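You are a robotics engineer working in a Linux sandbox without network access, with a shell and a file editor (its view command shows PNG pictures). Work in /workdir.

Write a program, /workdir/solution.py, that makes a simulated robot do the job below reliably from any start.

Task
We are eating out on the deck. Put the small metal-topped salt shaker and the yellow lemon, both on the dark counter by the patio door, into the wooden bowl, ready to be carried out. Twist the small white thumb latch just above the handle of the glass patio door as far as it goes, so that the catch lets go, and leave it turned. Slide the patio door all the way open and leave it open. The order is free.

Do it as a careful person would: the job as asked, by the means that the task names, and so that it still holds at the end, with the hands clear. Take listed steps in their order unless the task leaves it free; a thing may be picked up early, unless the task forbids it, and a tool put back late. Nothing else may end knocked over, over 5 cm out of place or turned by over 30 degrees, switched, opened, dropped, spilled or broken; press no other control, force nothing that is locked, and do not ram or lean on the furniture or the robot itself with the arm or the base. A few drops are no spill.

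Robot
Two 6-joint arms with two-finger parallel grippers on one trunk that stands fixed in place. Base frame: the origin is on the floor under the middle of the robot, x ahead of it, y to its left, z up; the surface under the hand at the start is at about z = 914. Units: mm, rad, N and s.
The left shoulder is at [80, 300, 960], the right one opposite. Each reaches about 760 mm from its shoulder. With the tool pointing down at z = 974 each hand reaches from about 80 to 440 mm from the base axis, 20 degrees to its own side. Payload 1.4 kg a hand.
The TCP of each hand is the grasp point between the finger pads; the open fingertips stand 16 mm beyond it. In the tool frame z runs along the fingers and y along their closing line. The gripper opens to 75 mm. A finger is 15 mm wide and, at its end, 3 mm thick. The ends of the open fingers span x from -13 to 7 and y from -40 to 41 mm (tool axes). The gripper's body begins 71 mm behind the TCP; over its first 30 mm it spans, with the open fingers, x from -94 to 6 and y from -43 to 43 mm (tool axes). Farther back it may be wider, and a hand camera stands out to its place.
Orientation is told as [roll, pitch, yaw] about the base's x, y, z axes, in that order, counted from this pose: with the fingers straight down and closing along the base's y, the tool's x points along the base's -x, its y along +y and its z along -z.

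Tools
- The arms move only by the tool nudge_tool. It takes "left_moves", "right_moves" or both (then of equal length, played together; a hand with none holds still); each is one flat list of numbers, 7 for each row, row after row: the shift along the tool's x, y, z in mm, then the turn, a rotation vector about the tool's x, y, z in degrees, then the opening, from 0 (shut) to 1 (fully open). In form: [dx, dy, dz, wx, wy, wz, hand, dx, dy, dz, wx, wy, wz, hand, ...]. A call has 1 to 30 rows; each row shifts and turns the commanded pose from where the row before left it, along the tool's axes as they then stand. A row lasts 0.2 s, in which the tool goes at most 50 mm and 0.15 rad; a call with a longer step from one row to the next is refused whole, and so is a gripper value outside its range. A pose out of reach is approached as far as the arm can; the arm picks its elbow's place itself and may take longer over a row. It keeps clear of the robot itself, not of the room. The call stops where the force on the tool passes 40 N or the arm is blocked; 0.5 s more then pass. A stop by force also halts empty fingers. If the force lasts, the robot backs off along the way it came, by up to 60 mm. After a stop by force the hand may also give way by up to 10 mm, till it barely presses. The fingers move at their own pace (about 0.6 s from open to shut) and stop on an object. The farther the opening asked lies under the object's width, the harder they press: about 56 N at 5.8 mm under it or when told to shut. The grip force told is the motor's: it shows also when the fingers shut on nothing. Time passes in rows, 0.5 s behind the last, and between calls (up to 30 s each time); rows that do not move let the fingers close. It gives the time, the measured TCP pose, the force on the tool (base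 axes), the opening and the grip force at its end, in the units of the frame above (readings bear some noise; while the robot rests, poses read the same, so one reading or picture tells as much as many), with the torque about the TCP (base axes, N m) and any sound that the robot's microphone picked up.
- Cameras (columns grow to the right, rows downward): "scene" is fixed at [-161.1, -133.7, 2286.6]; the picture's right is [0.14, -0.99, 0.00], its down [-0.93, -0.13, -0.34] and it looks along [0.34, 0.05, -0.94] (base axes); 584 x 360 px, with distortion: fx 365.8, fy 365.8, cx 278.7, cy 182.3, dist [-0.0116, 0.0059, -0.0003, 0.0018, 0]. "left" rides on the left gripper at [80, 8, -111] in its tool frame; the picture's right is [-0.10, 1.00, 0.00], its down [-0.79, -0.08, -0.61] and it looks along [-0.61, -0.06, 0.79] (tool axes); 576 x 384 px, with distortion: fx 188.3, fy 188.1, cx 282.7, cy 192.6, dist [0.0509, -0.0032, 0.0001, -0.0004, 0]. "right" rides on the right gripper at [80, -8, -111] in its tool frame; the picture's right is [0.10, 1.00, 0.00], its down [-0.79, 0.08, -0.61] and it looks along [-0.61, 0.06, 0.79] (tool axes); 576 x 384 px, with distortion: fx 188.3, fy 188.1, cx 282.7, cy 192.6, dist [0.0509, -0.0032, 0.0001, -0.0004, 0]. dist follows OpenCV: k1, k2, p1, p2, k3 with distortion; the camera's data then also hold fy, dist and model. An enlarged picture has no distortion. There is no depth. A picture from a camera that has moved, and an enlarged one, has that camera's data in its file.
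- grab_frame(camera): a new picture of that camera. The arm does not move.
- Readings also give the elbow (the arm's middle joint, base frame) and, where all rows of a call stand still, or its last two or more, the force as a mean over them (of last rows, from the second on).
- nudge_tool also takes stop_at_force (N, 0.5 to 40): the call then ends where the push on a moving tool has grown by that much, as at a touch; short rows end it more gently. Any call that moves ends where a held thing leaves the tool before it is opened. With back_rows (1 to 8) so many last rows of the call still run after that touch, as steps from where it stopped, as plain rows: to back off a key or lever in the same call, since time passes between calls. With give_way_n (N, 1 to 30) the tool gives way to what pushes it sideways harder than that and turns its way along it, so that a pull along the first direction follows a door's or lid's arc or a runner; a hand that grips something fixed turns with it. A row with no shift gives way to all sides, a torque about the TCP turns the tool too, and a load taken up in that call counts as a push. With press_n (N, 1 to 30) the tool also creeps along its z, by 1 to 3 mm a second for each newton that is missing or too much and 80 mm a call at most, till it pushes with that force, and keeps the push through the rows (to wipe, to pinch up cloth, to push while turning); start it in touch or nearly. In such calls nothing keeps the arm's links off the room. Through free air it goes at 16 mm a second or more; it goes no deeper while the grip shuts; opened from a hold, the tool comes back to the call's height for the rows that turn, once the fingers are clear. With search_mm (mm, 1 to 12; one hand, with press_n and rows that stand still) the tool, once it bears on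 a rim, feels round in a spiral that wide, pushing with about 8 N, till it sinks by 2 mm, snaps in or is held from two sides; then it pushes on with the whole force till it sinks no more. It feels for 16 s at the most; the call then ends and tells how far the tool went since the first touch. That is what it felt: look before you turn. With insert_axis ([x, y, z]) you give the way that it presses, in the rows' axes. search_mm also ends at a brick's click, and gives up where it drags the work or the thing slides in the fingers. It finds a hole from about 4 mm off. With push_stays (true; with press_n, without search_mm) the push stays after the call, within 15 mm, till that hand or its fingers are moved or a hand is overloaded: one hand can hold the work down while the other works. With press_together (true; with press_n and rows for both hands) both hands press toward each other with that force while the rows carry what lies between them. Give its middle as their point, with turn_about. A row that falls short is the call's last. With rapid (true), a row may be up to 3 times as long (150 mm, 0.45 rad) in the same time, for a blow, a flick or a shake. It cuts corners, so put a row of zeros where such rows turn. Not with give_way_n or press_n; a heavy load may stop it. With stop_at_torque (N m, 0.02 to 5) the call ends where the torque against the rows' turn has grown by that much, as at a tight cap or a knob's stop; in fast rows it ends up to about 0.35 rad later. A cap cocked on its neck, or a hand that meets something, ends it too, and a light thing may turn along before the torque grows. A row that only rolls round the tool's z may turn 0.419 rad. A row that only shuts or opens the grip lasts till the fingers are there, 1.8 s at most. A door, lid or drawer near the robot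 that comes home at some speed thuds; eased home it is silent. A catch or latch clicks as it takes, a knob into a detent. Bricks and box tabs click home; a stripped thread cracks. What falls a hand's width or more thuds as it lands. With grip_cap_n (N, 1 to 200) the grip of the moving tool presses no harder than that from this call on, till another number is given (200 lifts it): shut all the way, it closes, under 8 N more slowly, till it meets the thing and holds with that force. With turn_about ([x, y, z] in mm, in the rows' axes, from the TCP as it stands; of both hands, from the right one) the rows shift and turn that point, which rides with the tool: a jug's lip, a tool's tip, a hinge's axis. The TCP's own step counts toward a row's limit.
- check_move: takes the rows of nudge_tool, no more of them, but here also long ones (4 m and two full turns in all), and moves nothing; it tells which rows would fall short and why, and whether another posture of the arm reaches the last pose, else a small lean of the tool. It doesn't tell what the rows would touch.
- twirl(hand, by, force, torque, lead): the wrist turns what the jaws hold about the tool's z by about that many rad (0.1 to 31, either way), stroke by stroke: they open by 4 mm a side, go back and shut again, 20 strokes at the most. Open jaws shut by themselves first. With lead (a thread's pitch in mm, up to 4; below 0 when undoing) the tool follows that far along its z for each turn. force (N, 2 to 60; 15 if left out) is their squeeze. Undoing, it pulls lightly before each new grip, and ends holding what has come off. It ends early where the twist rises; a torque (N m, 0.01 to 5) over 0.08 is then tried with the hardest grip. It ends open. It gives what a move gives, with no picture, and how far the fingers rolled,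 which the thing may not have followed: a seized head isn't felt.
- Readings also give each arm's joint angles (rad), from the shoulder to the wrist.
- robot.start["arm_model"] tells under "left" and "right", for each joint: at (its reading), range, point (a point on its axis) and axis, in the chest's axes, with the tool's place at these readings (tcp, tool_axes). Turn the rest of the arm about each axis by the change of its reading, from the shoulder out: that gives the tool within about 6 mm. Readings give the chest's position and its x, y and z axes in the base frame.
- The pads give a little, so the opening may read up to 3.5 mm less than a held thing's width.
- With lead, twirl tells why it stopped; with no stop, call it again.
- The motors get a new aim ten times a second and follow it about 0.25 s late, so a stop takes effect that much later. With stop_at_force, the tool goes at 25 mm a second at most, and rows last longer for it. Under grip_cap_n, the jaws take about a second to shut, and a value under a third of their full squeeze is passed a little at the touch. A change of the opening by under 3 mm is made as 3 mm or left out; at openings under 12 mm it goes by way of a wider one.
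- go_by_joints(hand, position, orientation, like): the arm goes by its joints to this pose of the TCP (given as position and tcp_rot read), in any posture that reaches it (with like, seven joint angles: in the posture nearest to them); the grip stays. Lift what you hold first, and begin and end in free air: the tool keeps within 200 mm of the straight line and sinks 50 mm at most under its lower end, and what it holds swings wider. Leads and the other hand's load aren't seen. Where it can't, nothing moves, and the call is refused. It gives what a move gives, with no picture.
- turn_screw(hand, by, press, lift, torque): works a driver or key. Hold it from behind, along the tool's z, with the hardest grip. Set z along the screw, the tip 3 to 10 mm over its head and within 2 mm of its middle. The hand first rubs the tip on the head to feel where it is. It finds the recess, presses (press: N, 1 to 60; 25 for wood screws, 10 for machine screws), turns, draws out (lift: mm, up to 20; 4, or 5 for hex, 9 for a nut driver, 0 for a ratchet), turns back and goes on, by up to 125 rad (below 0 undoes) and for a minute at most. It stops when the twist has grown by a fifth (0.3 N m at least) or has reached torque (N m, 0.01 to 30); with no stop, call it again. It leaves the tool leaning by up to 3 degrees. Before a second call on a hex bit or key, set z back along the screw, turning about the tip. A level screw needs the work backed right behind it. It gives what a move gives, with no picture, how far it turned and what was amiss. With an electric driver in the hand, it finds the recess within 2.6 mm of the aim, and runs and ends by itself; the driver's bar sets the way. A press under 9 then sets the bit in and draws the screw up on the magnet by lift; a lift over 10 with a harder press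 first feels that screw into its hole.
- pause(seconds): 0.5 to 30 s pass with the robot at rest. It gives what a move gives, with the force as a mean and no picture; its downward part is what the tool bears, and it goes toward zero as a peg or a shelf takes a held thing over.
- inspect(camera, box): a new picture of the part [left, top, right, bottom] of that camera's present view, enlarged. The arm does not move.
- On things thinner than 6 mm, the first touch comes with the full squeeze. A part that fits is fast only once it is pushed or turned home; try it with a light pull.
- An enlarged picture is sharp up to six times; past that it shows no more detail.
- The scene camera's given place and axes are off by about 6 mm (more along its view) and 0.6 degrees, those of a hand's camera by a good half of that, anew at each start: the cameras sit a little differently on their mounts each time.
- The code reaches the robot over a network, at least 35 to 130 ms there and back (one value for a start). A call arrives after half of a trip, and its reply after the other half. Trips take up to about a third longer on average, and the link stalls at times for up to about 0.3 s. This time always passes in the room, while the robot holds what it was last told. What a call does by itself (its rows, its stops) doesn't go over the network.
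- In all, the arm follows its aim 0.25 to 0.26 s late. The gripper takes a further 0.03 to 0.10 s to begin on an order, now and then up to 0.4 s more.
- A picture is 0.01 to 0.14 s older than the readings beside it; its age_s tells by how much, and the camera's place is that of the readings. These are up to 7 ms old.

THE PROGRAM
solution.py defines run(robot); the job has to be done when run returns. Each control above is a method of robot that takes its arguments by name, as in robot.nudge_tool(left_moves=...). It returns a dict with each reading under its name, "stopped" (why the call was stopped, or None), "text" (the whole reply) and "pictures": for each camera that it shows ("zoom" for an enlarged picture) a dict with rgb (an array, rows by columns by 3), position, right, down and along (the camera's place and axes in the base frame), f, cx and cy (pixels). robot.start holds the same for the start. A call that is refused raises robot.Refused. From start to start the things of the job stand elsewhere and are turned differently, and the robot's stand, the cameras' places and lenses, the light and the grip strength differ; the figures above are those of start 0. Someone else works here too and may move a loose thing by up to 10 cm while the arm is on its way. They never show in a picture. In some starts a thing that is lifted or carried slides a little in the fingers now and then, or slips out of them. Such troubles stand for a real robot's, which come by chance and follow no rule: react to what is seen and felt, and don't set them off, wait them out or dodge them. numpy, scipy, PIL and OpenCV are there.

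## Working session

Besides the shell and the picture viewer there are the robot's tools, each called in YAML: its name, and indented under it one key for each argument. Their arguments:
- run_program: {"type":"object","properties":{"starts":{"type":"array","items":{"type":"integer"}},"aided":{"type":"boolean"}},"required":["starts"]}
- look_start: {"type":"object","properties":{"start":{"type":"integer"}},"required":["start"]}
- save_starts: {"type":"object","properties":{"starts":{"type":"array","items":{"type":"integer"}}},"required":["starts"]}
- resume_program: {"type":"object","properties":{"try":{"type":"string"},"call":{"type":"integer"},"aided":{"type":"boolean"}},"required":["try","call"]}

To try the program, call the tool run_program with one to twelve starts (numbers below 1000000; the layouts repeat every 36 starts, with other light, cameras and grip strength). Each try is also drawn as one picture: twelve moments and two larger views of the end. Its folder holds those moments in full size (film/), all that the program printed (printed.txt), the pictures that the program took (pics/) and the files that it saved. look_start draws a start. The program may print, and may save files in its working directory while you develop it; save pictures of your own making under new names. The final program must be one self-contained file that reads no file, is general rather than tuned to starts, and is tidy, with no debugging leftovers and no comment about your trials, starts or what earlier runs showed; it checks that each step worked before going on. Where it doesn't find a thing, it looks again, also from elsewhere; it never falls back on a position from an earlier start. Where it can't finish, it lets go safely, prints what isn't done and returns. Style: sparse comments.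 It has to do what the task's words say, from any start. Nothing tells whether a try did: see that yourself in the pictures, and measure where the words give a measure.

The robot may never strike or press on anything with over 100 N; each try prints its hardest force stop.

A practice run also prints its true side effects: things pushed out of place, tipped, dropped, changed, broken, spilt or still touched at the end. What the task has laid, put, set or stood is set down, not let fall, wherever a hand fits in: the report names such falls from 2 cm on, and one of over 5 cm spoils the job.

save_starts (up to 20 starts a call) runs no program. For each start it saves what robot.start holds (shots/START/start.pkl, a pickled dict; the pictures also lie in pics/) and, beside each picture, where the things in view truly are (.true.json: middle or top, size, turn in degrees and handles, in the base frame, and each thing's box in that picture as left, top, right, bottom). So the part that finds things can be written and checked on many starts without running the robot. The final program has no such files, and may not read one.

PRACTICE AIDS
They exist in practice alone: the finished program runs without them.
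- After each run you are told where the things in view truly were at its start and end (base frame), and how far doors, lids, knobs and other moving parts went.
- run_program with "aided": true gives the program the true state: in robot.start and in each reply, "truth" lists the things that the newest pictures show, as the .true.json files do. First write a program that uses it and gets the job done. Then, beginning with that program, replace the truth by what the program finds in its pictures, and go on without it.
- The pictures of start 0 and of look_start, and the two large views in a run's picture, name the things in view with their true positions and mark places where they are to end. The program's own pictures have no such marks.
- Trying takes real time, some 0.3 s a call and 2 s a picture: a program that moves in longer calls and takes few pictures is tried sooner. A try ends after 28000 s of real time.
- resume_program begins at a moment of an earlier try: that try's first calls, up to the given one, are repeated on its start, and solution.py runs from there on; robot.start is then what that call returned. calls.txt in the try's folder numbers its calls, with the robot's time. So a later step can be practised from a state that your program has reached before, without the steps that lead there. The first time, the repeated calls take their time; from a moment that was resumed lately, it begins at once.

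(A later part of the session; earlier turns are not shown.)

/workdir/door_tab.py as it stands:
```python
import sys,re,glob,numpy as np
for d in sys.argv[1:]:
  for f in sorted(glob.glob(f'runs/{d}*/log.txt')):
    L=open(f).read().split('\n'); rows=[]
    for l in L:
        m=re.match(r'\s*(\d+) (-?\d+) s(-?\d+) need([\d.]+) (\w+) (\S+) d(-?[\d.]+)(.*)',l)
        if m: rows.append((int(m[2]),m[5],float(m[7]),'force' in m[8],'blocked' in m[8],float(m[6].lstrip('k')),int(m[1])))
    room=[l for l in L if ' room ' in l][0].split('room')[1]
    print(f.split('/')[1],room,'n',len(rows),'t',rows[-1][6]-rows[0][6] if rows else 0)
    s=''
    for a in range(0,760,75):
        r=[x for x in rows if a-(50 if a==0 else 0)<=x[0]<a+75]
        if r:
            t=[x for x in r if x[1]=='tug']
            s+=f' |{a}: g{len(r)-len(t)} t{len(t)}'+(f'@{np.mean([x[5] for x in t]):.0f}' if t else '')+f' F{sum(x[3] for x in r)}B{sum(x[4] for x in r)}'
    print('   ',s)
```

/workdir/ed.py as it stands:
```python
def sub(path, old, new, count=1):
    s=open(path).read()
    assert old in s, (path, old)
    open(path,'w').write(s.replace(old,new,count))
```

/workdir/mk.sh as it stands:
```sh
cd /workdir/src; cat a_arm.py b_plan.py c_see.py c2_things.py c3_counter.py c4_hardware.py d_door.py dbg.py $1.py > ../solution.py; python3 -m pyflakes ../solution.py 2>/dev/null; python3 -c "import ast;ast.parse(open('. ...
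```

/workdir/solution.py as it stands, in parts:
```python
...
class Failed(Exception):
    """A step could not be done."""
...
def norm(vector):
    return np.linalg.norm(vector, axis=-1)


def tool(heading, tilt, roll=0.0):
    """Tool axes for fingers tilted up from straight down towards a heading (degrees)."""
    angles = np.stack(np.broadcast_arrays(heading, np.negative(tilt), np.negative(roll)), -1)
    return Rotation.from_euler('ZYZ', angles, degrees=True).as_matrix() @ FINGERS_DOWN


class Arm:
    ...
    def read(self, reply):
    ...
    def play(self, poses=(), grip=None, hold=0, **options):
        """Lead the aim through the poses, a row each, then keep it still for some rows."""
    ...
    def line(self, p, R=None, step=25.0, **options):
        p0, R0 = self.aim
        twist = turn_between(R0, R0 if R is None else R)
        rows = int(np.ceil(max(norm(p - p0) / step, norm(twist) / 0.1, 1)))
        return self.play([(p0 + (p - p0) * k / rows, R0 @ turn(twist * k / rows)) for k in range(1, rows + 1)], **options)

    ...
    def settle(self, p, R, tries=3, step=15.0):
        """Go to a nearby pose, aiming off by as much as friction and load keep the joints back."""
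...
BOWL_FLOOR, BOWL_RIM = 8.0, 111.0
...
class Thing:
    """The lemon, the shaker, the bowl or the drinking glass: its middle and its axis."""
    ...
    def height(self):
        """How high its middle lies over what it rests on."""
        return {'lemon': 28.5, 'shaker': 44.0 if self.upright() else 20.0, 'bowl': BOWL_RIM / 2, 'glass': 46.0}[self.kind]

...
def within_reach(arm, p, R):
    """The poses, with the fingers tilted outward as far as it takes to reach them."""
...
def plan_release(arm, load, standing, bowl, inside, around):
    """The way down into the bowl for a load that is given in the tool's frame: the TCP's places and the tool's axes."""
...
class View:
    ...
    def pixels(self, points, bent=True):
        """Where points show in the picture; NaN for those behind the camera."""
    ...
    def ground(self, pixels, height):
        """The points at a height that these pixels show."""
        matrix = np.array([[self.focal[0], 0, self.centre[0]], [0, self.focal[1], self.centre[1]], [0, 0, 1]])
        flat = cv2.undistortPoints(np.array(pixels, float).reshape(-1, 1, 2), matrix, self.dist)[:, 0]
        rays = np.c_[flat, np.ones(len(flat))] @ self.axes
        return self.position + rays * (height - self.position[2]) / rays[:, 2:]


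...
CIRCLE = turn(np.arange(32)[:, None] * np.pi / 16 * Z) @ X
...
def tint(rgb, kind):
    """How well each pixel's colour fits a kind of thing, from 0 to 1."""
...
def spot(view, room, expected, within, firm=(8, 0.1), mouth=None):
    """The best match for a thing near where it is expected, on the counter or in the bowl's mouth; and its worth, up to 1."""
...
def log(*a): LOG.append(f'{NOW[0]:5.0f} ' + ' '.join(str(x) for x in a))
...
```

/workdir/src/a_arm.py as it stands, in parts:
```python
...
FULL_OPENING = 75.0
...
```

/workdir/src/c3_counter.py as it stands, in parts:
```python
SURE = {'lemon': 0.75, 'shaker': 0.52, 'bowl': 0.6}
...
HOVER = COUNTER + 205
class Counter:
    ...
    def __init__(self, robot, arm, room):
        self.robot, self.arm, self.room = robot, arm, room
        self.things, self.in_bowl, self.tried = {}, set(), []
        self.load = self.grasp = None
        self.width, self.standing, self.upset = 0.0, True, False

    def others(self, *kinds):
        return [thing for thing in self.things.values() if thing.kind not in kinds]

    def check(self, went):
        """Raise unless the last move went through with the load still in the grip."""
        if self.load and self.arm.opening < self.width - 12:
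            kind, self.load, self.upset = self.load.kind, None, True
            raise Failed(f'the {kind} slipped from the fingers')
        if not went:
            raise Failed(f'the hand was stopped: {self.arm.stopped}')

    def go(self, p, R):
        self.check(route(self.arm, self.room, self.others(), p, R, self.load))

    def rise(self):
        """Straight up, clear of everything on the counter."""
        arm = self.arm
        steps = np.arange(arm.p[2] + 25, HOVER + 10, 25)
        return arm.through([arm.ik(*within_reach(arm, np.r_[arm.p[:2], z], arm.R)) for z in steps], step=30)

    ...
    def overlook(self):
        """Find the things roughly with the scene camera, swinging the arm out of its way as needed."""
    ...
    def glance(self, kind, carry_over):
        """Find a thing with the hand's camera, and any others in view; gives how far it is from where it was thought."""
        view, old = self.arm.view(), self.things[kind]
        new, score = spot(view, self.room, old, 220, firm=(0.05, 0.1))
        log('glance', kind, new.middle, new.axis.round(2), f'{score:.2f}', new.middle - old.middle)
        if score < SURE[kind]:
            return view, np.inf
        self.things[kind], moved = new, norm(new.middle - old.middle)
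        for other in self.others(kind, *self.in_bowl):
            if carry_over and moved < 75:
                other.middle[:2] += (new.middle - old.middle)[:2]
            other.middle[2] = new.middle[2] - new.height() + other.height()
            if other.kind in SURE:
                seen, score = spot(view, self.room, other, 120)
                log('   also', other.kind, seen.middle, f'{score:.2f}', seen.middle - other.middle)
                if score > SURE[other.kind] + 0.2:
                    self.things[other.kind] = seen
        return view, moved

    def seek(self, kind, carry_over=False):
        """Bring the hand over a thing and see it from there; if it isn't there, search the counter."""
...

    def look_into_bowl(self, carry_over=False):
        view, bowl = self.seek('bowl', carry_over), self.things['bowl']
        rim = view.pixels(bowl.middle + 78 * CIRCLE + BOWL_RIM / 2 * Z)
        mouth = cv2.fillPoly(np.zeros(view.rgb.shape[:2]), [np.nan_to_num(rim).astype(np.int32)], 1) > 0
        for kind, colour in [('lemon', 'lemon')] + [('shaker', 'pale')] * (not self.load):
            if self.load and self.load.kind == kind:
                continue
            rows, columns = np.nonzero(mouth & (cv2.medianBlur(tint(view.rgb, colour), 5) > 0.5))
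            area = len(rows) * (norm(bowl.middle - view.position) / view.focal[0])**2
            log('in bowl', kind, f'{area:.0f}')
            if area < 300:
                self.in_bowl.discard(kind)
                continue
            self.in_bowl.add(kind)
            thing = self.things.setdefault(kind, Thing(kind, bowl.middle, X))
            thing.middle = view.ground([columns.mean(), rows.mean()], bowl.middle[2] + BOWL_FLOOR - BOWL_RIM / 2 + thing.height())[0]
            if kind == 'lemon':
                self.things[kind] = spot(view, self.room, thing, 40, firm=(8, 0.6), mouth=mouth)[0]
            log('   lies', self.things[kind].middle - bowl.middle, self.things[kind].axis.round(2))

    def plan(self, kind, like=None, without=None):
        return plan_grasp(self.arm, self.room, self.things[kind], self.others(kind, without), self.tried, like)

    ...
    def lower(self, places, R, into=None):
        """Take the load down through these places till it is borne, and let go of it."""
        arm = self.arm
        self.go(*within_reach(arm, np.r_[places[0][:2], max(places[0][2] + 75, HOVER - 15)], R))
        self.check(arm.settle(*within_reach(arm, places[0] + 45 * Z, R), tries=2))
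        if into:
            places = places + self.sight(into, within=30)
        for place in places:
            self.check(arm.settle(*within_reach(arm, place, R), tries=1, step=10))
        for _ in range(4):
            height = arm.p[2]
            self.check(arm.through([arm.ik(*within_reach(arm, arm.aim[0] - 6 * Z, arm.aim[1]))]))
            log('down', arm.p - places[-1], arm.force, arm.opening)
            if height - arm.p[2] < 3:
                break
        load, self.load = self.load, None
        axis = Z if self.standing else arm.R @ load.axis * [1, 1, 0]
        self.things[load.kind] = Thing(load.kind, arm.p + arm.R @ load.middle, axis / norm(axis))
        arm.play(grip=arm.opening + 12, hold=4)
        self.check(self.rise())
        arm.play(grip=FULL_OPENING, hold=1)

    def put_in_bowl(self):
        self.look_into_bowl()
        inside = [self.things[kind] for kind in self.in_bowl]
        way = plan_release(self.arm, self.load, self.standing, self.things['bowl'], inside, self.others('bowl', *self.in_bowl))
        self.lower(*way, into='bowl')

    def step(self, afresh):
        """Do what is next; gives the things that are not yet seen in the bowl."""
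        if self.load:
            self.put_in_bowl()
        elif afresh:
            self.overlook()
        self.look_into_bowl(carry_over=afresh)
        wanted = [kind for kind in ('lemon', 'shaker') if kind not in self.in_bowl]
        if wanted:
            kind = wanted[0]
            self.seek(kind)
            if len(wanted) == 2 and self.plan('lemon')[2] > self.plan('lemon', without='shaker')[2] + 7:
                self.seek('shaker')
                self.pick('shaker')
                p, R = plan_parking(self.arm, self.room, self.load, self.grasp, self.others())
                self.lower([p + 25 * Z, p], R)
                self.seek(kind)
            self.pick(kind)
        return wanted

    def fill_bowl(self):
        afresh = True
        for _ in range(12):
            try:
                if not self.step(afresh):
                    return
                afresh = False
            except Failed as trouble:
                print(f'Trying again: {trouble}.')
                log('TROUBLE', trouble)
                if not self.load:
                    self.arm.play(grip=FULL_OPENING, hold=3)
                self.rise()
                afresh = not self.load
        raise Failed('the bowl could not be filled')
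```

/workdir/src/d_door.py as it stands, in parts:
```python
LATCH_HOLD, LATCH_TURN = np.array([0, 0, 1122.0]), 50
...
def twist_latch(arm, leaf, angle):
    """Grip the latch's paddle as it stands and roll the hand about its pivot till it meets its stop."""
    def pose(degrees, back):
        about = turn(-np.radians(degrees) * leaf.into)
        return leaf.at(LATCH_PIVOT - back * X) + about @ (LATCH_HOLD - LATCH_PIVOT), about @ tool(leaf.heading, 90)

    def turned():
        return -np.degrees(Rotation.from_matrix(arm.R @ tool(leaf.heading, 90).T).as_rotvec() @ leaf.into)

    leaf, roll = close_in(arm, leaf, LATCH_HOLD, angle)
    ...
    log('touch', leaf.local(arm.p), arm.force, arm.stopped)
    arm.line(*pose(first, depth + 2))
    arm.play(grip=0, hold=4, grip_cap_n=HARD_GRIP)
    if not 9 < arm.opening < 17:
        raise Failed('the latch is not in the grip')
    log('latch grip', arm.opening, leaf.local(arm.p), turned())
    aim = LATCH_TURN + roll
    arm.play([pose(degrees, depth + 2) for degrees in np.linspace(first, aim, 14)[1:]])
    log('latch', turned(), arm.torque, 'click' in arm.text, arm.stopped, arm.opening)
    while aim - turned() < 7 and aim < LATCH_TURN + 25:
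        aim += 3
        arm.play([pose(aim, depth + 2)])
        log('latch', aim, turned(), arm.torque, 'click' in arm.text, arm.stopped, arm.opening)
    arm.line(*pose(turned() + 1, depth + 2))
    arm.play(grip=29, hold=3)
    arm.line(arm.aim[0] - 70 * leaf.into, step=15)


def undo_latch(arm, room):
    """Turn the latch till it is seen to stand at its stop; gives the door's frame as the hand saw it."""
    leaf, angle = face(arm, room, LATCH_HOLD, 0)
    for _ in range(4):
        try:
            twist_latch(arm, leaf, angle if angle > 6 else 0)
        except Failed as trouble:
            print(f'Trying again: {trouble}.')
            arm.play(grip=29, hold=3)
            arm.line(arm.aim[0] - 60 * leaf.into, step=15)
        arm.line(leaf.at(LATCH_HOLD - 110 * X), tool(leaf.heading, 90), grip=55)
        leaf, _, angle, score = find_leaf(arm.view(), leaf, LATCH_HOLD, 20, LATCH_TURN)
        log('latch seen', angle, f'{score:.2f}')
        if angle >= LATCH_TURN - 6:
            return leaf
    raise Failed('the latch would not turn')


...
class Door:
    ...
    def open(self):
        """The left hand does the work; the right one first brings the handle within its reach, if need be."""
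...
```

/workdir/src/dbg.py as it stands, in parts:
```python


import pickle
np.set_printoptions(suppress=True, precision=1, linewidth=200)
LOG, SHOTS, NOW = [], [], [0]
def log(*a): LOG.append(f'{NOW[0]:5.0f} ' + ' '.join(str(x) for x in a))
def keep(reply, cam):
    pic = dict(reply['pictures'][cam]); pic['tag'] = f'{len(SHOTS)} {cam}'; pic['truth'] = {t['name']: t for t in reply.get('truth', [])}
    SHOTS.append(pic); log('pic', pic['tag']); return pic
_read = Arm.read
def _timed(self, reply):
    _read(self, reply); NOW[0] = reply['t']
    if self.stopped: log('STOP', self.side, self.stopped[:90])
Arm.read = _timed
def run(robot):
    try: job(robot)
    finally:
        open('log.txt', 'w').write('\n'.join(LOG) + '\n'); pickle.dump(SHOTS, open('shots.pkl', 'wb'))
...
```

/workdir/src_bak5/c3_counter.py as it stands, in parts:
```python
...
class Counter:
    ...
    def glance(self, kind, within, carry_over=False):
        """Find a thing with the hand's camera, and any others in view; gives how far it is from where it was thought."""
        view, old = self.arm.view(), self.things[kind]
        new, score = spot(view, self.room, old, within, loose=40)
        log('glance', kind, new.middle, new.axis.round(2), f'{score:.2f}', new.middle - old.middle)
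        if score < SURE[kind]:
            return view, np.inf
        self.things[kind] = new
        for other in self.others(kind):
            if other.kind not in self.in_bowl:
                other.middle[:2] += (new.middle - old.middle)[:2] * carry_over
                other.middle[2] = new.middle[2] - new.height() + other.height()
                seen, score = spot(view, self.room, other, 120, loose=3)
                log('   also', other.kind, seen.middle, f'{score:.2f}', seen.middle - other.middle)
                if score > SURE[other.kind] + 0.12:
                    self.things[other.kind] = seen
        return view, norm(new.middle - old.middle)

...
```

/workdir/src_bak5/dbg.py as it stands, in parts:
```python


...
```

```bash
cd /workdir && cp -r src src_bak6
python3 - <<'E'
from ed import sub
p='src/c3_counter.py'
s=open(p).read()
a=s.index("    def look_into_bowl"); b=s.index("    def plan(self")
s=s[:a]+'''    def look_into_bowl(self):
        """See what the bowl holds, with the hand rolled so that its camera looks straight in."""
        x, y, _ = self.things['bowl'].middle - self.arm.base
        R = tool(np.degrees(np.arctan2(y, x)), 28, 90)
        self.go(*within_reach(self.arm, np.r_[self.things['bowl'].middle[:2], HOVER] - 35 * R[:, 0], R))
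        view = self.arm.view()
        bowl, score = spot(view, self.room, self.things['bowl'], 70, firm=(0.05, 0.1))
        log('top', bowl.middle - self.things['bowl'].middle, f'{score:.2f}')
        if score < SURE['bowl'] - 0.2:
            raise Failed('the bowl is not where it was')
        rim = view.pixels(bowl.middle + 78 * CIRCLE + BOWL_RIM / 2 * Z)
        mouth = cv2.fillPoly(np.zeros(view.rgb.shape[:2]), [np.nan_to_num(rim).astype(np.int32)], 1) > 0
        self.in_bowl = {}
        for kind, colour, axis in ('lemon', 'lemon', X), ('shaker', 'pale', Z):
            rows, columns = np.nonzero(mouth & (cv2.medianBlur(tint(view.rgb, colour), 5) > 0.5))
            area = len(rows) * (norm(bowl.middle - view.position) / view.focal[0])**2
            log('in bowl', kind, f'{area:.0f}')
            if area > 300:
                thing = Thing(kind, bowl.middle, axis)
                level = bowl.middle[2] + BOWL_FLOOR - BOWL_RIM / 2 + thing.height()
                thing.middle = view.ground([columns.mean(), rows.mean()], level)[0]
                if kind == 'lemon':
                    thing = spot(view, self.room, thing, 40, firm=(8, 0.1), mouth=mouth)[0]
                self.in_bowl[kind] = Thing(kind, thing.middle - bowl.middle, thing.axis)
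                self.things.pop(kind, None)
                log('   lies', thing.middle - bowl.middle, thing.axis.round(2))

'''+s[b:]
open(p,'w').write(s)
sub(p,"self.things, self.in_bowl, self.tried = {}, set(), []","self.things, self.in_bowl, self.tried = {}, {}, []")
sub(p,"for other in self.others(kind, *self.in_bowl):","for other in self.others(kind):")
sub(p,'''        self.look_into_bowl()
        inside = [self.things[kind] for kind in self.in_bowl]
        way = plan_release(self.arm, self.load, self.standing, self.things['bowl'], inside, self.others('bowl', *self.in_bowl))
        self.lower(*way, into='bowl')
''','''        self.seek('bowl')
        bowl = self.things['bowl']
        inside = [Thing(thing.kind, bowl.middle + thing.middle, thing.axis) for thing in self.in_bowl.values()]
        self.lower(*plan_release(self.arm, self.load, self.standing, bowl, inside, self.others('bowl')), into='bowl')
''')
sub(p,'''        elif afresh:
            self.overlook()
        self.look_into_bowl(carry_over=afresh)
''','''        elif afresh:
            self.overlook()
            self.seek('bowl', carry_over=True)
        self.look_into_bowl()
''')
sub(p,'''        for place in places:
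            self.check(arm.settle(*within_reach(arm, place, R), tries=1, step=10))
''','''        for count, place in enumerate(places, 1):
            self.check(arm.settle(*within_reach(arm, place, R), tries=1 + (count == len(places)), step=10))
''')
p='src/d_door.py'
sub(p,'''    log('latch', turned(), arm.torque, 'click' in arm.text, arm.stopped, arm.opening)
    while''','''    clicked = 'click' in arm.text
    log('latch', turned(), arm.torque, 'click' in arm.text, arm.stopped, arm.opening)
    while''')
sub(p,'''        arm.play([pose(aim, depth + 2)])
''','''        arm.play([pose(aim, depth + 2)])
        clicked |= 'click' in arm.text
''')
sub(p,'''    arm.line(arm.aim[0] - 70 * leaf.into, step=15)
''','''    arm.line(arm.aim[0] - 70 * leaf.into, step=15)
    return clicked
''')
sub(p,'''"""Grip the latch's paddle as it stands and roll the hand about its pivot till it meets its stop."""''','''"""Grip the latch's paddle as it stands and roll the hand about its pivot up to its stop; tells whether it clicked."""''')
sub(p,'''            twist_latch(arm, leaf, angle if angle > 6 else 0)
        except Failed as trouble:
''','''            clicked = twist_latch(arm, leaf, angle if angle > 6 else 0)
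        except Failed as trouble:
            clicked = False
''')
sub(p,"if angle >= LATCH_TURN - 6:","if angle >= LATCH_TURN - (18 if clicked else 4):")
E
sh mk.sh e_main; grep -n "def sight" -A14 solution.py | head -30
```

```text
674:    def sight(self, kind, within):
675-        """From close by, where the arm's own errors count least, see a thing again and shift all places to match."""
676-        view, thing = self.arm.view(), self.things[kind]
677-        seen, score = spot(view, self.room, thing, 70, firm=(0.3, 99))
678-        shift, ray = seen.middle - thing.middle, (thing.middle - view.position) / norm(thing.middle - view.position)
679-        log('sight', kind, seen.middle, seen.axis.round(2), f'{score:.2f}', shift)
680-        if score < SURE[kind] - 0.2 or norm(shift) > within:
681-            raise Failed(f'the {kind} is not where it was')
682-        shift -= (0.7 if kind == 'lemon' else 0.1) * (shift @ ray) * ray
683-        for thing in self.others():
684-            thing.middle += shift
685-        return shift
686-
687-    def look_into_bowl(self):
688-        """See what the bowl holds, with the hand rolled so that its camera looks straight in."""
```

```bash
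cd /workdir && python3 - <<'E'
from ed import sub
p='src/c3_counter.py'
sub(p,"for other in self.others(kind):","for other in self.others(kind, *self.in_bowl):")
sub(p,"self.others('bowl')), into='bowl')","self.others('bowl', *self.in_bowl)), into='bowl')")
sub(p,'''                self.in_bowl[kind] = Thing(kind, thing.middle - bowl.middle, thing.axis)
                self.things.pop(kind, None)
''','''                self.things[kind], self.in_bowl[kind] = thing, Thing(kind, thing.middle - bowl.middle, thing.axis)
''')
sub(p,"def step(self, afresh):","def step(self):")
sub(p,"        elif afresh:\n","        else:\n")
s=open(p).read(); a=s.index("    def fill_bowl")
open(p,'w').write(s[:a]+'''    def fill_bowl(self):
        for _ in range(12):
            try:
                if not self.step():
                    return
            except Failed as trouble:
                print(f'Trying again: {trouble}.')
                log('TROUBLE', trouble)
                if not self.load:
                    self.arm.play(grip=FULL_OPENING, hold=3)
                self.rise()
        raise Failed('the bowl could not be filled')
''')
E
sh mk.sh e_main
```

```text
(no output)
```

run_program:
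  starts: [147,148,154,155,156,157,158,161,162,163,165,166]

```text
start 147: the program ran to its end; ended at 845 s after 572 calls; force stops 34, the hardest at 45 N; side effects: none; picture: runs/047_start147/film.png
truly, at the start (base frame, mm): salt shaker middle [462.0, -584.0, 958.0], turned 118.0 degrees; wooden bowl middle [205.0, -695.0, 970.0], turned -174.0 degrees; lemon middle [485.0, -776.0, 942.0], turned 66.0 degrees; patio door latch middle [721.0, -152.0, 1132.0], turned to -0.0 degrees (shut 0.0, open 50.0); patio door middle [748.0, 247.0, 993.0], slid to 0.0 (shut 0.0, open 740.0); tumbler middle [345.0, -900.0, 960.0], turned -90.0 degrees; top counter drawer middle [303.0, -877.0, 802.0], slid to 0.0 (shut 0.0, open 400.0)
truly, at the end (base frame, mm): salt shaker middle [229.0, -695.0, 971.0], turned 119.0 degrees; wooden bowl middle [205.0, -695.0, 970.0], turned -175.0 degrees; lemon middle [185.0, -686.0, 951.0], turned 90.0 degrees; patio door latch middle [721.0, 585.0, 1141.0], turned to 49.9 degrees (shut 0.0, open 50.0); patio door middle [748.0, 987.0, 993.0], slid to 740.0 (shut 0.0, open 740.0)
truly, parts that move: patio door latch turns from 0 (shut) to 50 (open) degrees: -0 at the start, -0 to 50 on the way, 49.9 at the end; patio door slides from 0 (shut) to 740 (open) mm: 0 at the start, 0 to 740 on the way, 740 at the end; top counter drawer slides from 0 (shut) to 400 (open) mm: 0 at the start, 0 to 0 on the way, 0 at the end; fan wall switch turns from -6 (shut) to 6 (open) degrees: 6 at the start, 6 to 6 on the way, 6 at the end; counter light switch turns from -6 (shut) to 6 (open) degrees: 6 at the start, 6 to 6 on the way, 6 at the end; middle counter drawer slides from 0 (shut) to 400 (open) mm: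 0 at the start, 0 to 0 on the way, 0 at the end
t 844.5 stops 137

start 148: the program ran to its end; ended at 587 s after 373 calls; force stops 15, the hardest at 46 N; side effects: none; picture: runs/047_start148/film.png
truly, at the start (base frame, mm): salt shaker middle [383.0, -540.0, 958.0], turned -157.0 degrees; wooden bowl middle [166.0, -670.0, 970.0], turned 48.0 degrees; lemon middle [413.0, -734.0, 942.0], turned -18.0 degrees; patio door latch middle [671.0, -102.0, 1132.0], turned to -0.0 degrees (shut 0.0, open 50.0); patio door middle [698.0, 297.0, 993.0], slid to 0.0 (shut 0.0, open 740.0)
truly, at the end (base frame, mm): salt shaker middle [149.0, -682.0, 966.0], turned 77.0 degrees; wooden bowl middle [169.0, -671.0, 970.0], turned 43.0 degrees; lemon middle [191.0, -661.0, 950.0], turned -62.0 degrees; patio door latch middle [671.0, 635.0, 1141.0], turned to 49.9 degrees (shut 0.0, open 50.0); patio door middle [698.0, 1037.0, 993.0], slid to 740.0 (shut 0.0, open 740.0); tumbler middle [350.0, -891.0, 960.0], turned -90.0 degrees
truly, parts that move: patio door latch turns from 0 (shut) to 50 (open) degrees: -0 at the start, -0 to 50 on the way, 49.9 at the end; patio door slides from 0 (shut) to 740 (open) mm: 0 at the start, 0 to 740 on the way, 740 at the end; top counter drawer slides from 0 (shut) to 400 (open) mm: 0 at the start, 0 to 0 on the way, 0 at the end; fan wall switch turns from -6 (shut) to 6 (open) degrees: 6 at the start, 6 to 6 on the way, 6 at the end; counter light switch turns from -6 (shut) to 6 (open) degrees: 6 at the start, 6 to 6 on the way, 6 at the end; middle counter drawer slides from 0 (shut) to 400 (open) mm: 0 at the start, 0 to 0 on the way, 0 at the end
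Trying again: the handle is not in the grip.
Trying again: the handle is not in the grip.
t 587.1 stops 68

start 154: the program ran to its end; ended at 571 s after 377 calls; force stops 5, the hardest at 45 N; side effects: none; picture: runs/047_start154/film.png
truly, at the start (base frame, mm): salt shaker middle [427.0, -575.0, 958.0], turned 115.0 degrees; wooden bowl middle [160.0, -658.0, 970.0], turned 13.0 degrees; lemon middle [351.0, -738.0, 942.0], turned 111.0 degrees; patio door latch middle [671.0, -102.0, 1132.0], turned to -0.0 degrees (shut 0.0, open 50.0); patio door middle [698.0, 297.0, 993.0], slid to 0.0 (shut 0.0, open 740.0)
truly, at the end (base frame, mm): salt shaker middle [142.0, -654.0, 966.0], turned -1.0 degrees; wooden bowl middle [163.0, -662.0, 970.0], turned 7.0 degrees; lemon middle [190.0, -659.0, 951.0], turned 95.0 degrees; patio door latch middle [671.0, 635.0, 1141.0], turned to 49.9 degrees (shut 0.0, open 50.0); patio door middle [698.0, 1037.0, 993.0], slid to 740.0 (shut 0.0, open 740.0)
truly, parts that move: patio door latch turns from 0 (shut) to 50 (open) degrees: -0 at the start, -0 to 50 on the way, 49.9 at the end; patio door slides from 0 (shut) to 740 (open) mm: 0 at the start, 0 to 740 on the way, 740 at the end; top counter drawer slides from 0 (shut) to 400 (open) mm: 0 at the start, 0 to 0 on the way, 0 at the end; fan wall switch turns from -6 (shut) to 6 (open) degrees: 6 at the start, 6 to 6 on the way, 6 at the end; counter light switch turns from -6 (shut) to 6 (open) degrees: 6 at the start, 6 to 6 on the way, 6 at the end; middle counter drawer slides from 0 (shut) to 400 (open) mm: 0 at the start, 0 to 0 on the way, 0 at the end
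t 570.9 stops 72

start 155: the program ran to its end; ended at 312 s after 195 calls; force stops 0; side effects: patio door was not taken as far as it goes; picture: runs/047_start155/film.png
truly, at the start (base frame, mm): salt shaker middle [392.0, -513.0, 958.0], turned -110.0 degrees; wooden bowl middle [276.0, -715.0, 970.0], turned -166.0 degrees; lemon middle [458.0, -748.0, 942.0], turned 89.0 degrees; patio door latch middle [671.0, -102.0, 1132.0], turned to -0.0 degrees (shut 0.0, open 50.0); patio door middle [698.0, 297.0, 993.0], slid to 0.0 (shut 0.0, open 740.0); tumbler middle [350.0, -904.0, 960.0], turned -90.0 degrees
truly, at the end (base frame, mm): salt shaker middle [296.0, -720.0, 969.0], turned -106.0 degrees; wooden bowl middle [276.0, -716.0, 970.0], turned -166.0 degrees; lemon middle [255.0, -706.0, 951.0], turned 74.0 degrees; patio door latch middle [671.0, -105.0, 1141.0], turned to 50.0 degrees (shut 0.0, open 50.0); patio door middle [698.0, 297.0, 993.0], slid to 0.0 (shut 0.0, open 740.0)
truly, parts that move: patio door latch turns from 0 (shut) to 50 (open) degrees: -0 at the start, -0 to 50 on the way, 50 at the end; patio door slides from 0 (shut) to 740 (open) mm: 0 at the start, 0 to 0 on the way, 0 at the end; top counter drawer slides from 0 (shut) to 400 (open) mm: 0 at the start, 0 to 0 on the way, 0 at the end; fan wall switch turns from -6 (shut) to 6 (open) degrees: 6 at the start, 6 to 6 on the way, 6 at the end; counter light switch turns from -6 (shut) to 6 (open) degrees: 6 at the start, 6 to 6 on the way, 6 at the end
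Trying again: the handle is not in the grip.
Trying again: the handle is not in the grip.
Trying again: the handle is not in the grip.
Trying again: the handle is not in the grip.
Trying again: the handle is not in the grip.
The door is not unlatched and fully open: the door got only 0 mm open.
t 312.0 stops 0

start 156: the program ran to its end; ended at 546 s after 335 calls; force stops 6, the hardest at 40 N; side effects: none; picture: runs/047_start156/film.png
truly, at the start (base frame, mm): salt shaker middle [439.0, -492.0, 958.0], turned -73.0 degrees; wooden bowl middle [231.0, -661.0, 970.0], turned -15.0 degrees; lemon middle [466.0, -701.0, 942.0], turned -145.0 degrees; patio door latch middle [671.0, -102.0, 1132.0], turned to -0.0 degrees (shut 0.0, open 50.0); patio door middle [698.0, 297.0, 993.0], slid to 0.0 (shut 0.0, open 740.0)
truly, at the end (base frame, mm): salt shaker middle [254.0, -658.0, 966.0], turned -44.0 degrees; wooden bowl middle [231.0, -661.0, 970.0], turned -15.0 degrees; lemon middle [207.0, -665.0, 952.0], turned -84.0 degrees; patio door latch middle [671.0, 635.0, 1141.0], turned to 49.9 degrees (shut 0.0, open 50.0); patio door middle [698.0, 1037.0, 993.0], slid to 740.0 (shut 0.0, open 740.0); tumbler middle [350.0, -876.0, 960.0], turned -90.0 degrees
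truly, parts that move: patio door latch turns from 0 (shut) to 50 (open) degrees: -0 at the start, -0 to 50 on the way, 49.9 at the end; patio door slides from 0 (shut) to 740 (open) mm: 0 at the start, 0 to 740 on the way, 740 at the end; fan wall switch turns from -6 (shut) to 6 (open) degrees: 6 at the start, 6 to 6 on the way, 6 at the end; counter light switch turns from -6 (shut) to 6 (open) degrees: 6 at the start, 6 to 6 on the way, 6 at the end
t 546.1 stops 63

start 157: the program ran to its end; ended at 613 s after 413 calls; force stops 6, the hardest at 44 N; side effects: none; picture: runs/047_start157/film.png
truly, at the start (base frame, mm): salt shaker middle [461.0, -554.0, 958.0], turned 35.0 degrees; wooden bowl middle [206.0, -658.0, 970.0], turned -96.0 degrees; lemon middle [423.0, -718.0, 942.0], turned 162.0 degrees; patio door latch middle [721.0, -152.0, 1132.0], turned to -0.0 degrees (shut 0.0, open 50.0); patio door middle [748.0, 247.0, 993.0], slid to 0.0 (shut 0.0, open 740.0)
truly, at the end (base frame, mm): salt shaker middle [234.0, -670.0, 966.0], turned 35.0 degrees; wooden bowl middle [212.0, -663.0, 970.0], turned -94.0 degrees; lemon middle [190.0, -656.0, 951.0], turned 78.0 degrees; patio door latch middle [721.0, 585.0, 1141.0], turned to 49.9 degrees (shut 0.0, open 50.0); patio door middle [748.0, 987.0, 993.0], slid to 740.0 (shut 0.0, open 740.0)
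truly, parts that move: patio door latch turns from 0 (shut) to 50 (open) degrees: -0 at the start, -0 to 50 on the way, 49.9 at the end; patio door slides from 0 (shut) to 740 (open) mm: 0 at the start, 0 to 740 on the way, 740 at the end; top counter drawer slides from 0 (shut) to 400 (open) mm: 0 at the start, 0 to 0 on the way, 0 at the end; fan wall switch turns from -6 (shut) to 6 (open) degrees: 6 at the start, 6 to 6 on the way, 6 at the end; counter light switch turns from -6 (shut) to 6 (open) degrees: 6 at the start, 6 to 6 on the way, 6 at the end
t 613.0 stops 70

start 158: the program ran to its end; ended at 559 s after 367 calls; force stops 7, the hardest at 44 N; side effects: none; picture: runs/047_start158/film.png
truly, at the start (base frame, mm): salt shaker middle [443.0, -572.0, 958.0], turned -57.0 degrees; wooden bowl middle [236.0, -694.0, 970.0], turned -153.0 degrees; lemon middle [438.0, -714.0, 942.0], turned 32.0 degrees; patio door latch middle [721.0, -152.0, 1132.0], turned to -0.0 degrees (shut 0.0, open 50.0); patio door middle [748.0, 247.0, 993.0], slid to 0.0 (shut 0.0, open 740.0); tumbler middle [400.0, -867.0, 960.0], turned -90.0 degrees; top counter drawer middle [303.0, -877.0, 802.0], slid to 0.0 (shut 0.0, open 400.0)
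truly, at the end (base frame, mm): salt shaker middle [443.0, -572.0, 958.0], turned -57.0 degrees; wooden bowl middle [238.0, -695.0, 970.0], turned -157.0 degrees; lemon middle [244.0, -698.0, 950.0], turned 114.0 degrees; patio door latch middle [721.0, 585.0, 1141.0], turned to 49.9 degrees (shut 0.0, open 50.0); patio door middle [748.0, 987.0, 993.0], slid to 740.0 (shut 0.0, open 740.0); tumbler middle [400.0, -867.0, 960.0], turned -90.0 degrees
truly, parts that move: patio door latch turns from 0 (shut) to 50 (open) degrees: -0 at the start, -0 to 50 on the way, 49.9 at the end; patio door slides from 0 (shut) to 740 (open) mm: 0 at the start, 0 to 740 on the way, 740 at the end; top counter drawer slides from 0 (shut) to 400 (open) mm: 0 at the start, 0 to 0 on the way, 0 at the end; fan wall switch turns from -6 (shut) to 6 (open) degrees: 6 at the start, 6 to 6 on the way, 6 at the end; counter light switch turns from -6 (shut) to 6 (open) degrees: 6 at the start, 6 to 6 on the way, 6 at the end
t 558.8 stops 69

start 161: the program ran to its end; ended at 350 s after 235 calls; force stops 5, the hardest at 41 N; side effects: none; picture: runs/047_start161/film.png
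truly, at the start (base frame, mm): salt shaker middle [601.0, -99.0, 958.0], turned 49.0 degrees; wooden bowl middle [515.0, -315.0, 970.0], turned -28.0 degrees; lemon middle [723.0, -201.0, 942.0], turned -114.0 degrees; patio door latch middle [546.0, 402.0, 1132.0], turned to -0.0 degrees (shut 0.0, open 50.0); patio door middle [283.0, 704.0, 993.0], slid to 0.0 (shut 0.0, open 740.0)
truly, at the end (base frame, mm): salt shaker middle [533.0, -300.0, 966.0], turned 72.0 degrees; wooden bowl middle [516.0, -317.0, 970.0], turned -33.0 degrees; lemon middle [497.0, -333.0, 951.0], turned 138.0 degrees; patio door latch middle [25.0, 923.0, 1141.0], turned to 49.9 degrees (shut 0.0, open 50.0); patio door middle [-240.0, 1227.0, 993.0], slid to 740.0 (shut 0.0, open 740.0)
truly, parts that move: patio door latch turns from 0 (shut) to 50 (open) degrees: -0 at the start, -0 to 50 on the way, 49.9 at the end; patio door slides from 0 (shut) to 740 (open) mm: 0 at the start, 0 to 740 on the way, 740 at the end; top counter drawer slides from 0 (shut) to 400 (open) mm: 0 at the start, 0 to 0 on the way, 0 at the end; fan wall switch turns from -6 (shut) to 6 (open) degrees: 6 at the start, 6 to 6 on the way, 6 at the end; counter light switch turns from -6 (shut) to 6 (open) degrees: 6 at the start, 6 to 6 on the way, 6 at the end; middle counter drawer slides from 0 (shut) to 400 (open) mm: 0 at the start, 0 to 0 on the way, 0 at the end
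t 349.8 stops 5

start 162: the program ran to its end; ended at 720 s after 492 calls; force stops 6, the hardest at 46 N; side effects: none; picture: runs/047_start162/film.png
truly, at the start (base frame, mm): salt shaker middle [414.0, -639.0, 958.0], turned 75.0 degrees; wooden bowl middle [218.0, -684.0, 970.0], turned 40.0 degrees; lemon middle [466.0, -733.0, 942.0], turned -138.0 degrees; patio door latch middle [671.0, -102.0, 1132.0], turned to -0.0 degrees (shut 0.0, open 50.0); patio door middle [698.0, 297.0, 993.0], slid to 0.0 (shut 0.0, open 740.0); top counter drawer middle [253.0, -827.0, 802.0], slid to 0.0 (shut 0.0, open 400.0); tumbler middle [350.0, -904.0, 960.0], turned -90.0 degrees
truly, at the end (base frame, mm): salt shaker middle [414.0, -639.0, 958.0], turned 75.0 degrees; wooden bowl middle [218.0, -684.0, 970.0], turned 40.0 degrees; lemon middle [466.0, -733.0, 942.0], turned -138.0 degrees; patio door latch middle [671.0, 635.0, 1141.0], turned to 49.9 degrees (shut 0.0, open 50.0); patio door middle [698.0, 1037.0, 993.0], slid to 740.0 (shut 0.0, open 740.0)
truly, parts that move: patio door latch turns from 0 (shut) to 50 (open) degrees: -0 at the start, -0 to 50 on the way, 49.9 at the end; patio door slides from 0 (shut) to 740 (open) mm: 0 at the start, 0 to 740 on the way, 740 at the end; top counter drawer slides from 0 (shut) to 400 (open) mm: 0 at the start, 0 to 0 on the way, 0 at the end; fan wall switch turns from -6 (shut) to 6 (open) degrees: 6 at the start, 6 to 6 on the way, 6 at the end; counter light switch turns from -6 (shut) to 6 (open) degrees: 6 at the start, 6 to 6 on the way, 6 at the end
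Trying again: the lemon is nowhere to be seen.
Trying again: the lemon is nowhere to be seen.
Trying again: the lemon is nowhere to be seen.
Trying again: the lemon is nowhere to be seen.
Trying again: the lemon is nowhere to be seen.
Trying again: the lemon is nowhere to be seen.
Trying again: the lemon is nowhere to be seen.
Trying again: the lemon is nowhere to be seen.
Trying again: the lemon is nowhere to be seen.
Trying again: the lemon is nowhere to be seen.
Trying again: the lemon is nowhere to be seen.
Trying again: the lemon is nowhere to be seen.
The lemon and the shaker are not both in the bowl: the bowl could not be filled.
t 720.1 stops 69

start 163: the program ran to its end; ended at 605 s after 397 calls; force stops 6, the hardest at 51 N; side effects: none; picture: runs/047_start163/film.png
truly, at the start (base frame, mm): salt shaker middle [454.0, -647.0, 958.0], turned 84.0 degrees; wooden bowl middle [239.0, -687.0, 970.0], turned -106.0 degrees; lemon middle [486.0, -745.0, 942.0], turned 83.0 degrees; patio door latch middle [721.0, -152.0, 1132.0], turned to -0.0 degrees (shut 0.0, open 50.0); patio door middle [748.0, 247.0, 993.0], slid to 0.0 (shut 0.0, open 740.0); top counter drawer middle [303.0, -877.0, 802.0], slid to 0.0 (shut 0.0, open 400.0)
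truly, at the end (base frame, mm): salt shaker middle [261.0, -677.0, 970.0], turned 114.0 degrees; wooden bowl middle [239.0, -687.0, 970.0], turned -106.0 degrees; lemon middle [216.0, -686.0, 951.0], turned 114.0 degrees; patio door latch middle [721.0, 585.0, 1141.0], turned to 49.9 degrees (shut 0.0, open 50.0); patio door middle [748.0, 987.0, 993.0], slid to 740.0 (shut 0.0, open 740.0)
truly, parts that move: patio door latch turns from 0 (shut) to 50 (open) degrees: -0 at the start, -0 to 50 on the way, 49.9 at the end; patio door slides from 0 (shut) to 740 (open) mm: 0 at the start, 0 to 740 on the way, 740 at the end; top counter drawer slides from 0 (shut) to 400 (open) mm: 0 at the start, 0 to 0 on the way, 0 at the end; fan wall switch turns from -6 (shut) to 6 (open) degrees: 6 at the start, 6 to 6 on the way, 6 at the end; counter light switch turns from -6 (shut) to 6 (open) degrees: 6 at the start, 6 to 6 on the way, 6 at the end; middle counter drawer slides from 0 (shut) to 400 (open) mm: 0 at the start, 0 to 0 on the way, 0 at the end
Trying again: the shaker slipped from the fingers.
Trying again: the shaker slipped from the fingers.
t 604.9 stops 57

start 165: the program ran to its end; ended at 479 s after 328 calls; force stops 6, the hardest at 62 N; side effects: none; picture: runs/047_start165/film.png
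truly, at the start (base frame, mm): salt shaker middle [360.0, -679.0, 958.0], turned 16.0 degrees; wooden bowl middle [212.0, -696.0, 970.0], turned 170.0 degrees; lemon middle [417.0, -794.0, 942.0], turned -35.0 degrees; patio door latch middle [671.0, -152.0, 1132.0], turned to -0.0 degrees (shut 0.0, open 50.0); patio door middle [698.0, 247.0, 993.0], slid to 0.0 (shut 0.0, open 740.0); top counter drawer middle [253.0, -877.0, 802.0], slid to 0.0 (shut 0.0, open 400.0)
truly, at the end (base frame, mm): salt shaker middle [190.0, -705.0, 966.0], turned -50.0 degrees; wooden bowl middle [212.0, -696.0, 970.0], turned 170.0 degrees; lemon middle [236.0, -688.0, 950.0], turned -72.0 degrees; patio door latch middle [671.0, 585.0, 1141.0], turned to 49.9 degrees (shut 0.0, open 50.0); patio door middle [698.0, 987.0, 993.0], slid to 740.0 (shut 0.0, open 740.0)
truly, parts that move: patio door latch turns from 0 (shut) to 50 (open) degrees: -0 at the start, -0 to 50 on the way, 49.9 at the end; patio door slides from 0 (shut) to 740 (open) mm: 0 at the start, 0 to 740 on the way, 740 at the end; top counter drawer slides from 0 (shut) to 400 (open) mm: 0 at the start, 0 to 0 on the way, 0 at the end; fan wall switch turns from -6 (shut) to 6 (open) degrees: 6 at the start, 6 to 6 on the way, 6 at the end; counter light switch turns from -6 (shut) to 6 (open) degrees: 6 at the start, 6 to 6 on the way, 6 at the end; middle counter drawer slides from 0 (shut) to 400 (open) mm: 0 at the start, 0 to 0 on the way, 0 at the end
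Trying again: the shaker is not where it was.
Trying again: the shaker slipped from the fingers.
t 479.3 stops 27

start 166: the program ran to its end; ended at 502 s after 337 calls; force stops 26, the hardest at 65 N; side effects: none; picture: runs/047_start166/film.png
truly, at the start (base frame, mm): salt shaker middle [499.0, -573.0, 958.0], turned 122.0 degrees; wooden bowl middle [258.0, -612.0, 970.0], turned 53.0 degrees; lemon middle [460.0, -780.0, 942.0], turned -124.0 degrees; patio door latch middle [721.0, -152.0, 1132.0], turned to -0.0 degrees (shut 0.0, open 50.0); patio door middle [748.0, 247.0, 993.0], slid to 0.0 (shut 0.0, open 740.0); top counter drawer middle [303.0, -877.0, 802.0], slid to 0.0 (shut 0.0, open 400.0); tumbler middle [400.0, -949.0, 960.0], turned -90.0 degrees
truly, at the end (base frame, mm): salt shaker middle [281.0, -612.0, 966.0], turned 120.0 degrees; wooden bowl middle [258.0, -612.0, 970.0], turned 53.0 degrees; lemon middle [234.0, -607.0, 951.0], turned -99.0 degrees; patio door latch middle [721.0, 585.0, 1141.0], turned to 49.9 degrees (shut 0.0, open 50.0); patio door middle [748.0, 987.0, 993.0], slid to 740.0 (shut 0.0, open 740.0)
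truly, parts that move: patio door latch turns from 0 (shut) to 50 (open) degrees: -0 at the start, -0 to 50 on the way, 49.9 at the end; patio door slides from 0 (shut) to 740 (open) mm: 0 at the start, 0 to 740 on the way, 740 at the end; top counter drawer slides from 0 (shut) to 400 (open) mm: 0 at the start, 0 to 0 on the way, 0 at the end; fan wall switch turns from -6 (shut) to 6 (open) degrees: 6 at the start, 6 to 6 on the way, 6 at the end; counter light switch turns from -6 (shut) to 6 (open) degrees: 6 at the start, 6 to 6 on the way, 6 at the end; middle counter drawer slides from 0 (shut) to 400 (open) mm: 0 at the start, 0 to 0 on the way, 0 at the end
t 501.6 stops 58
```

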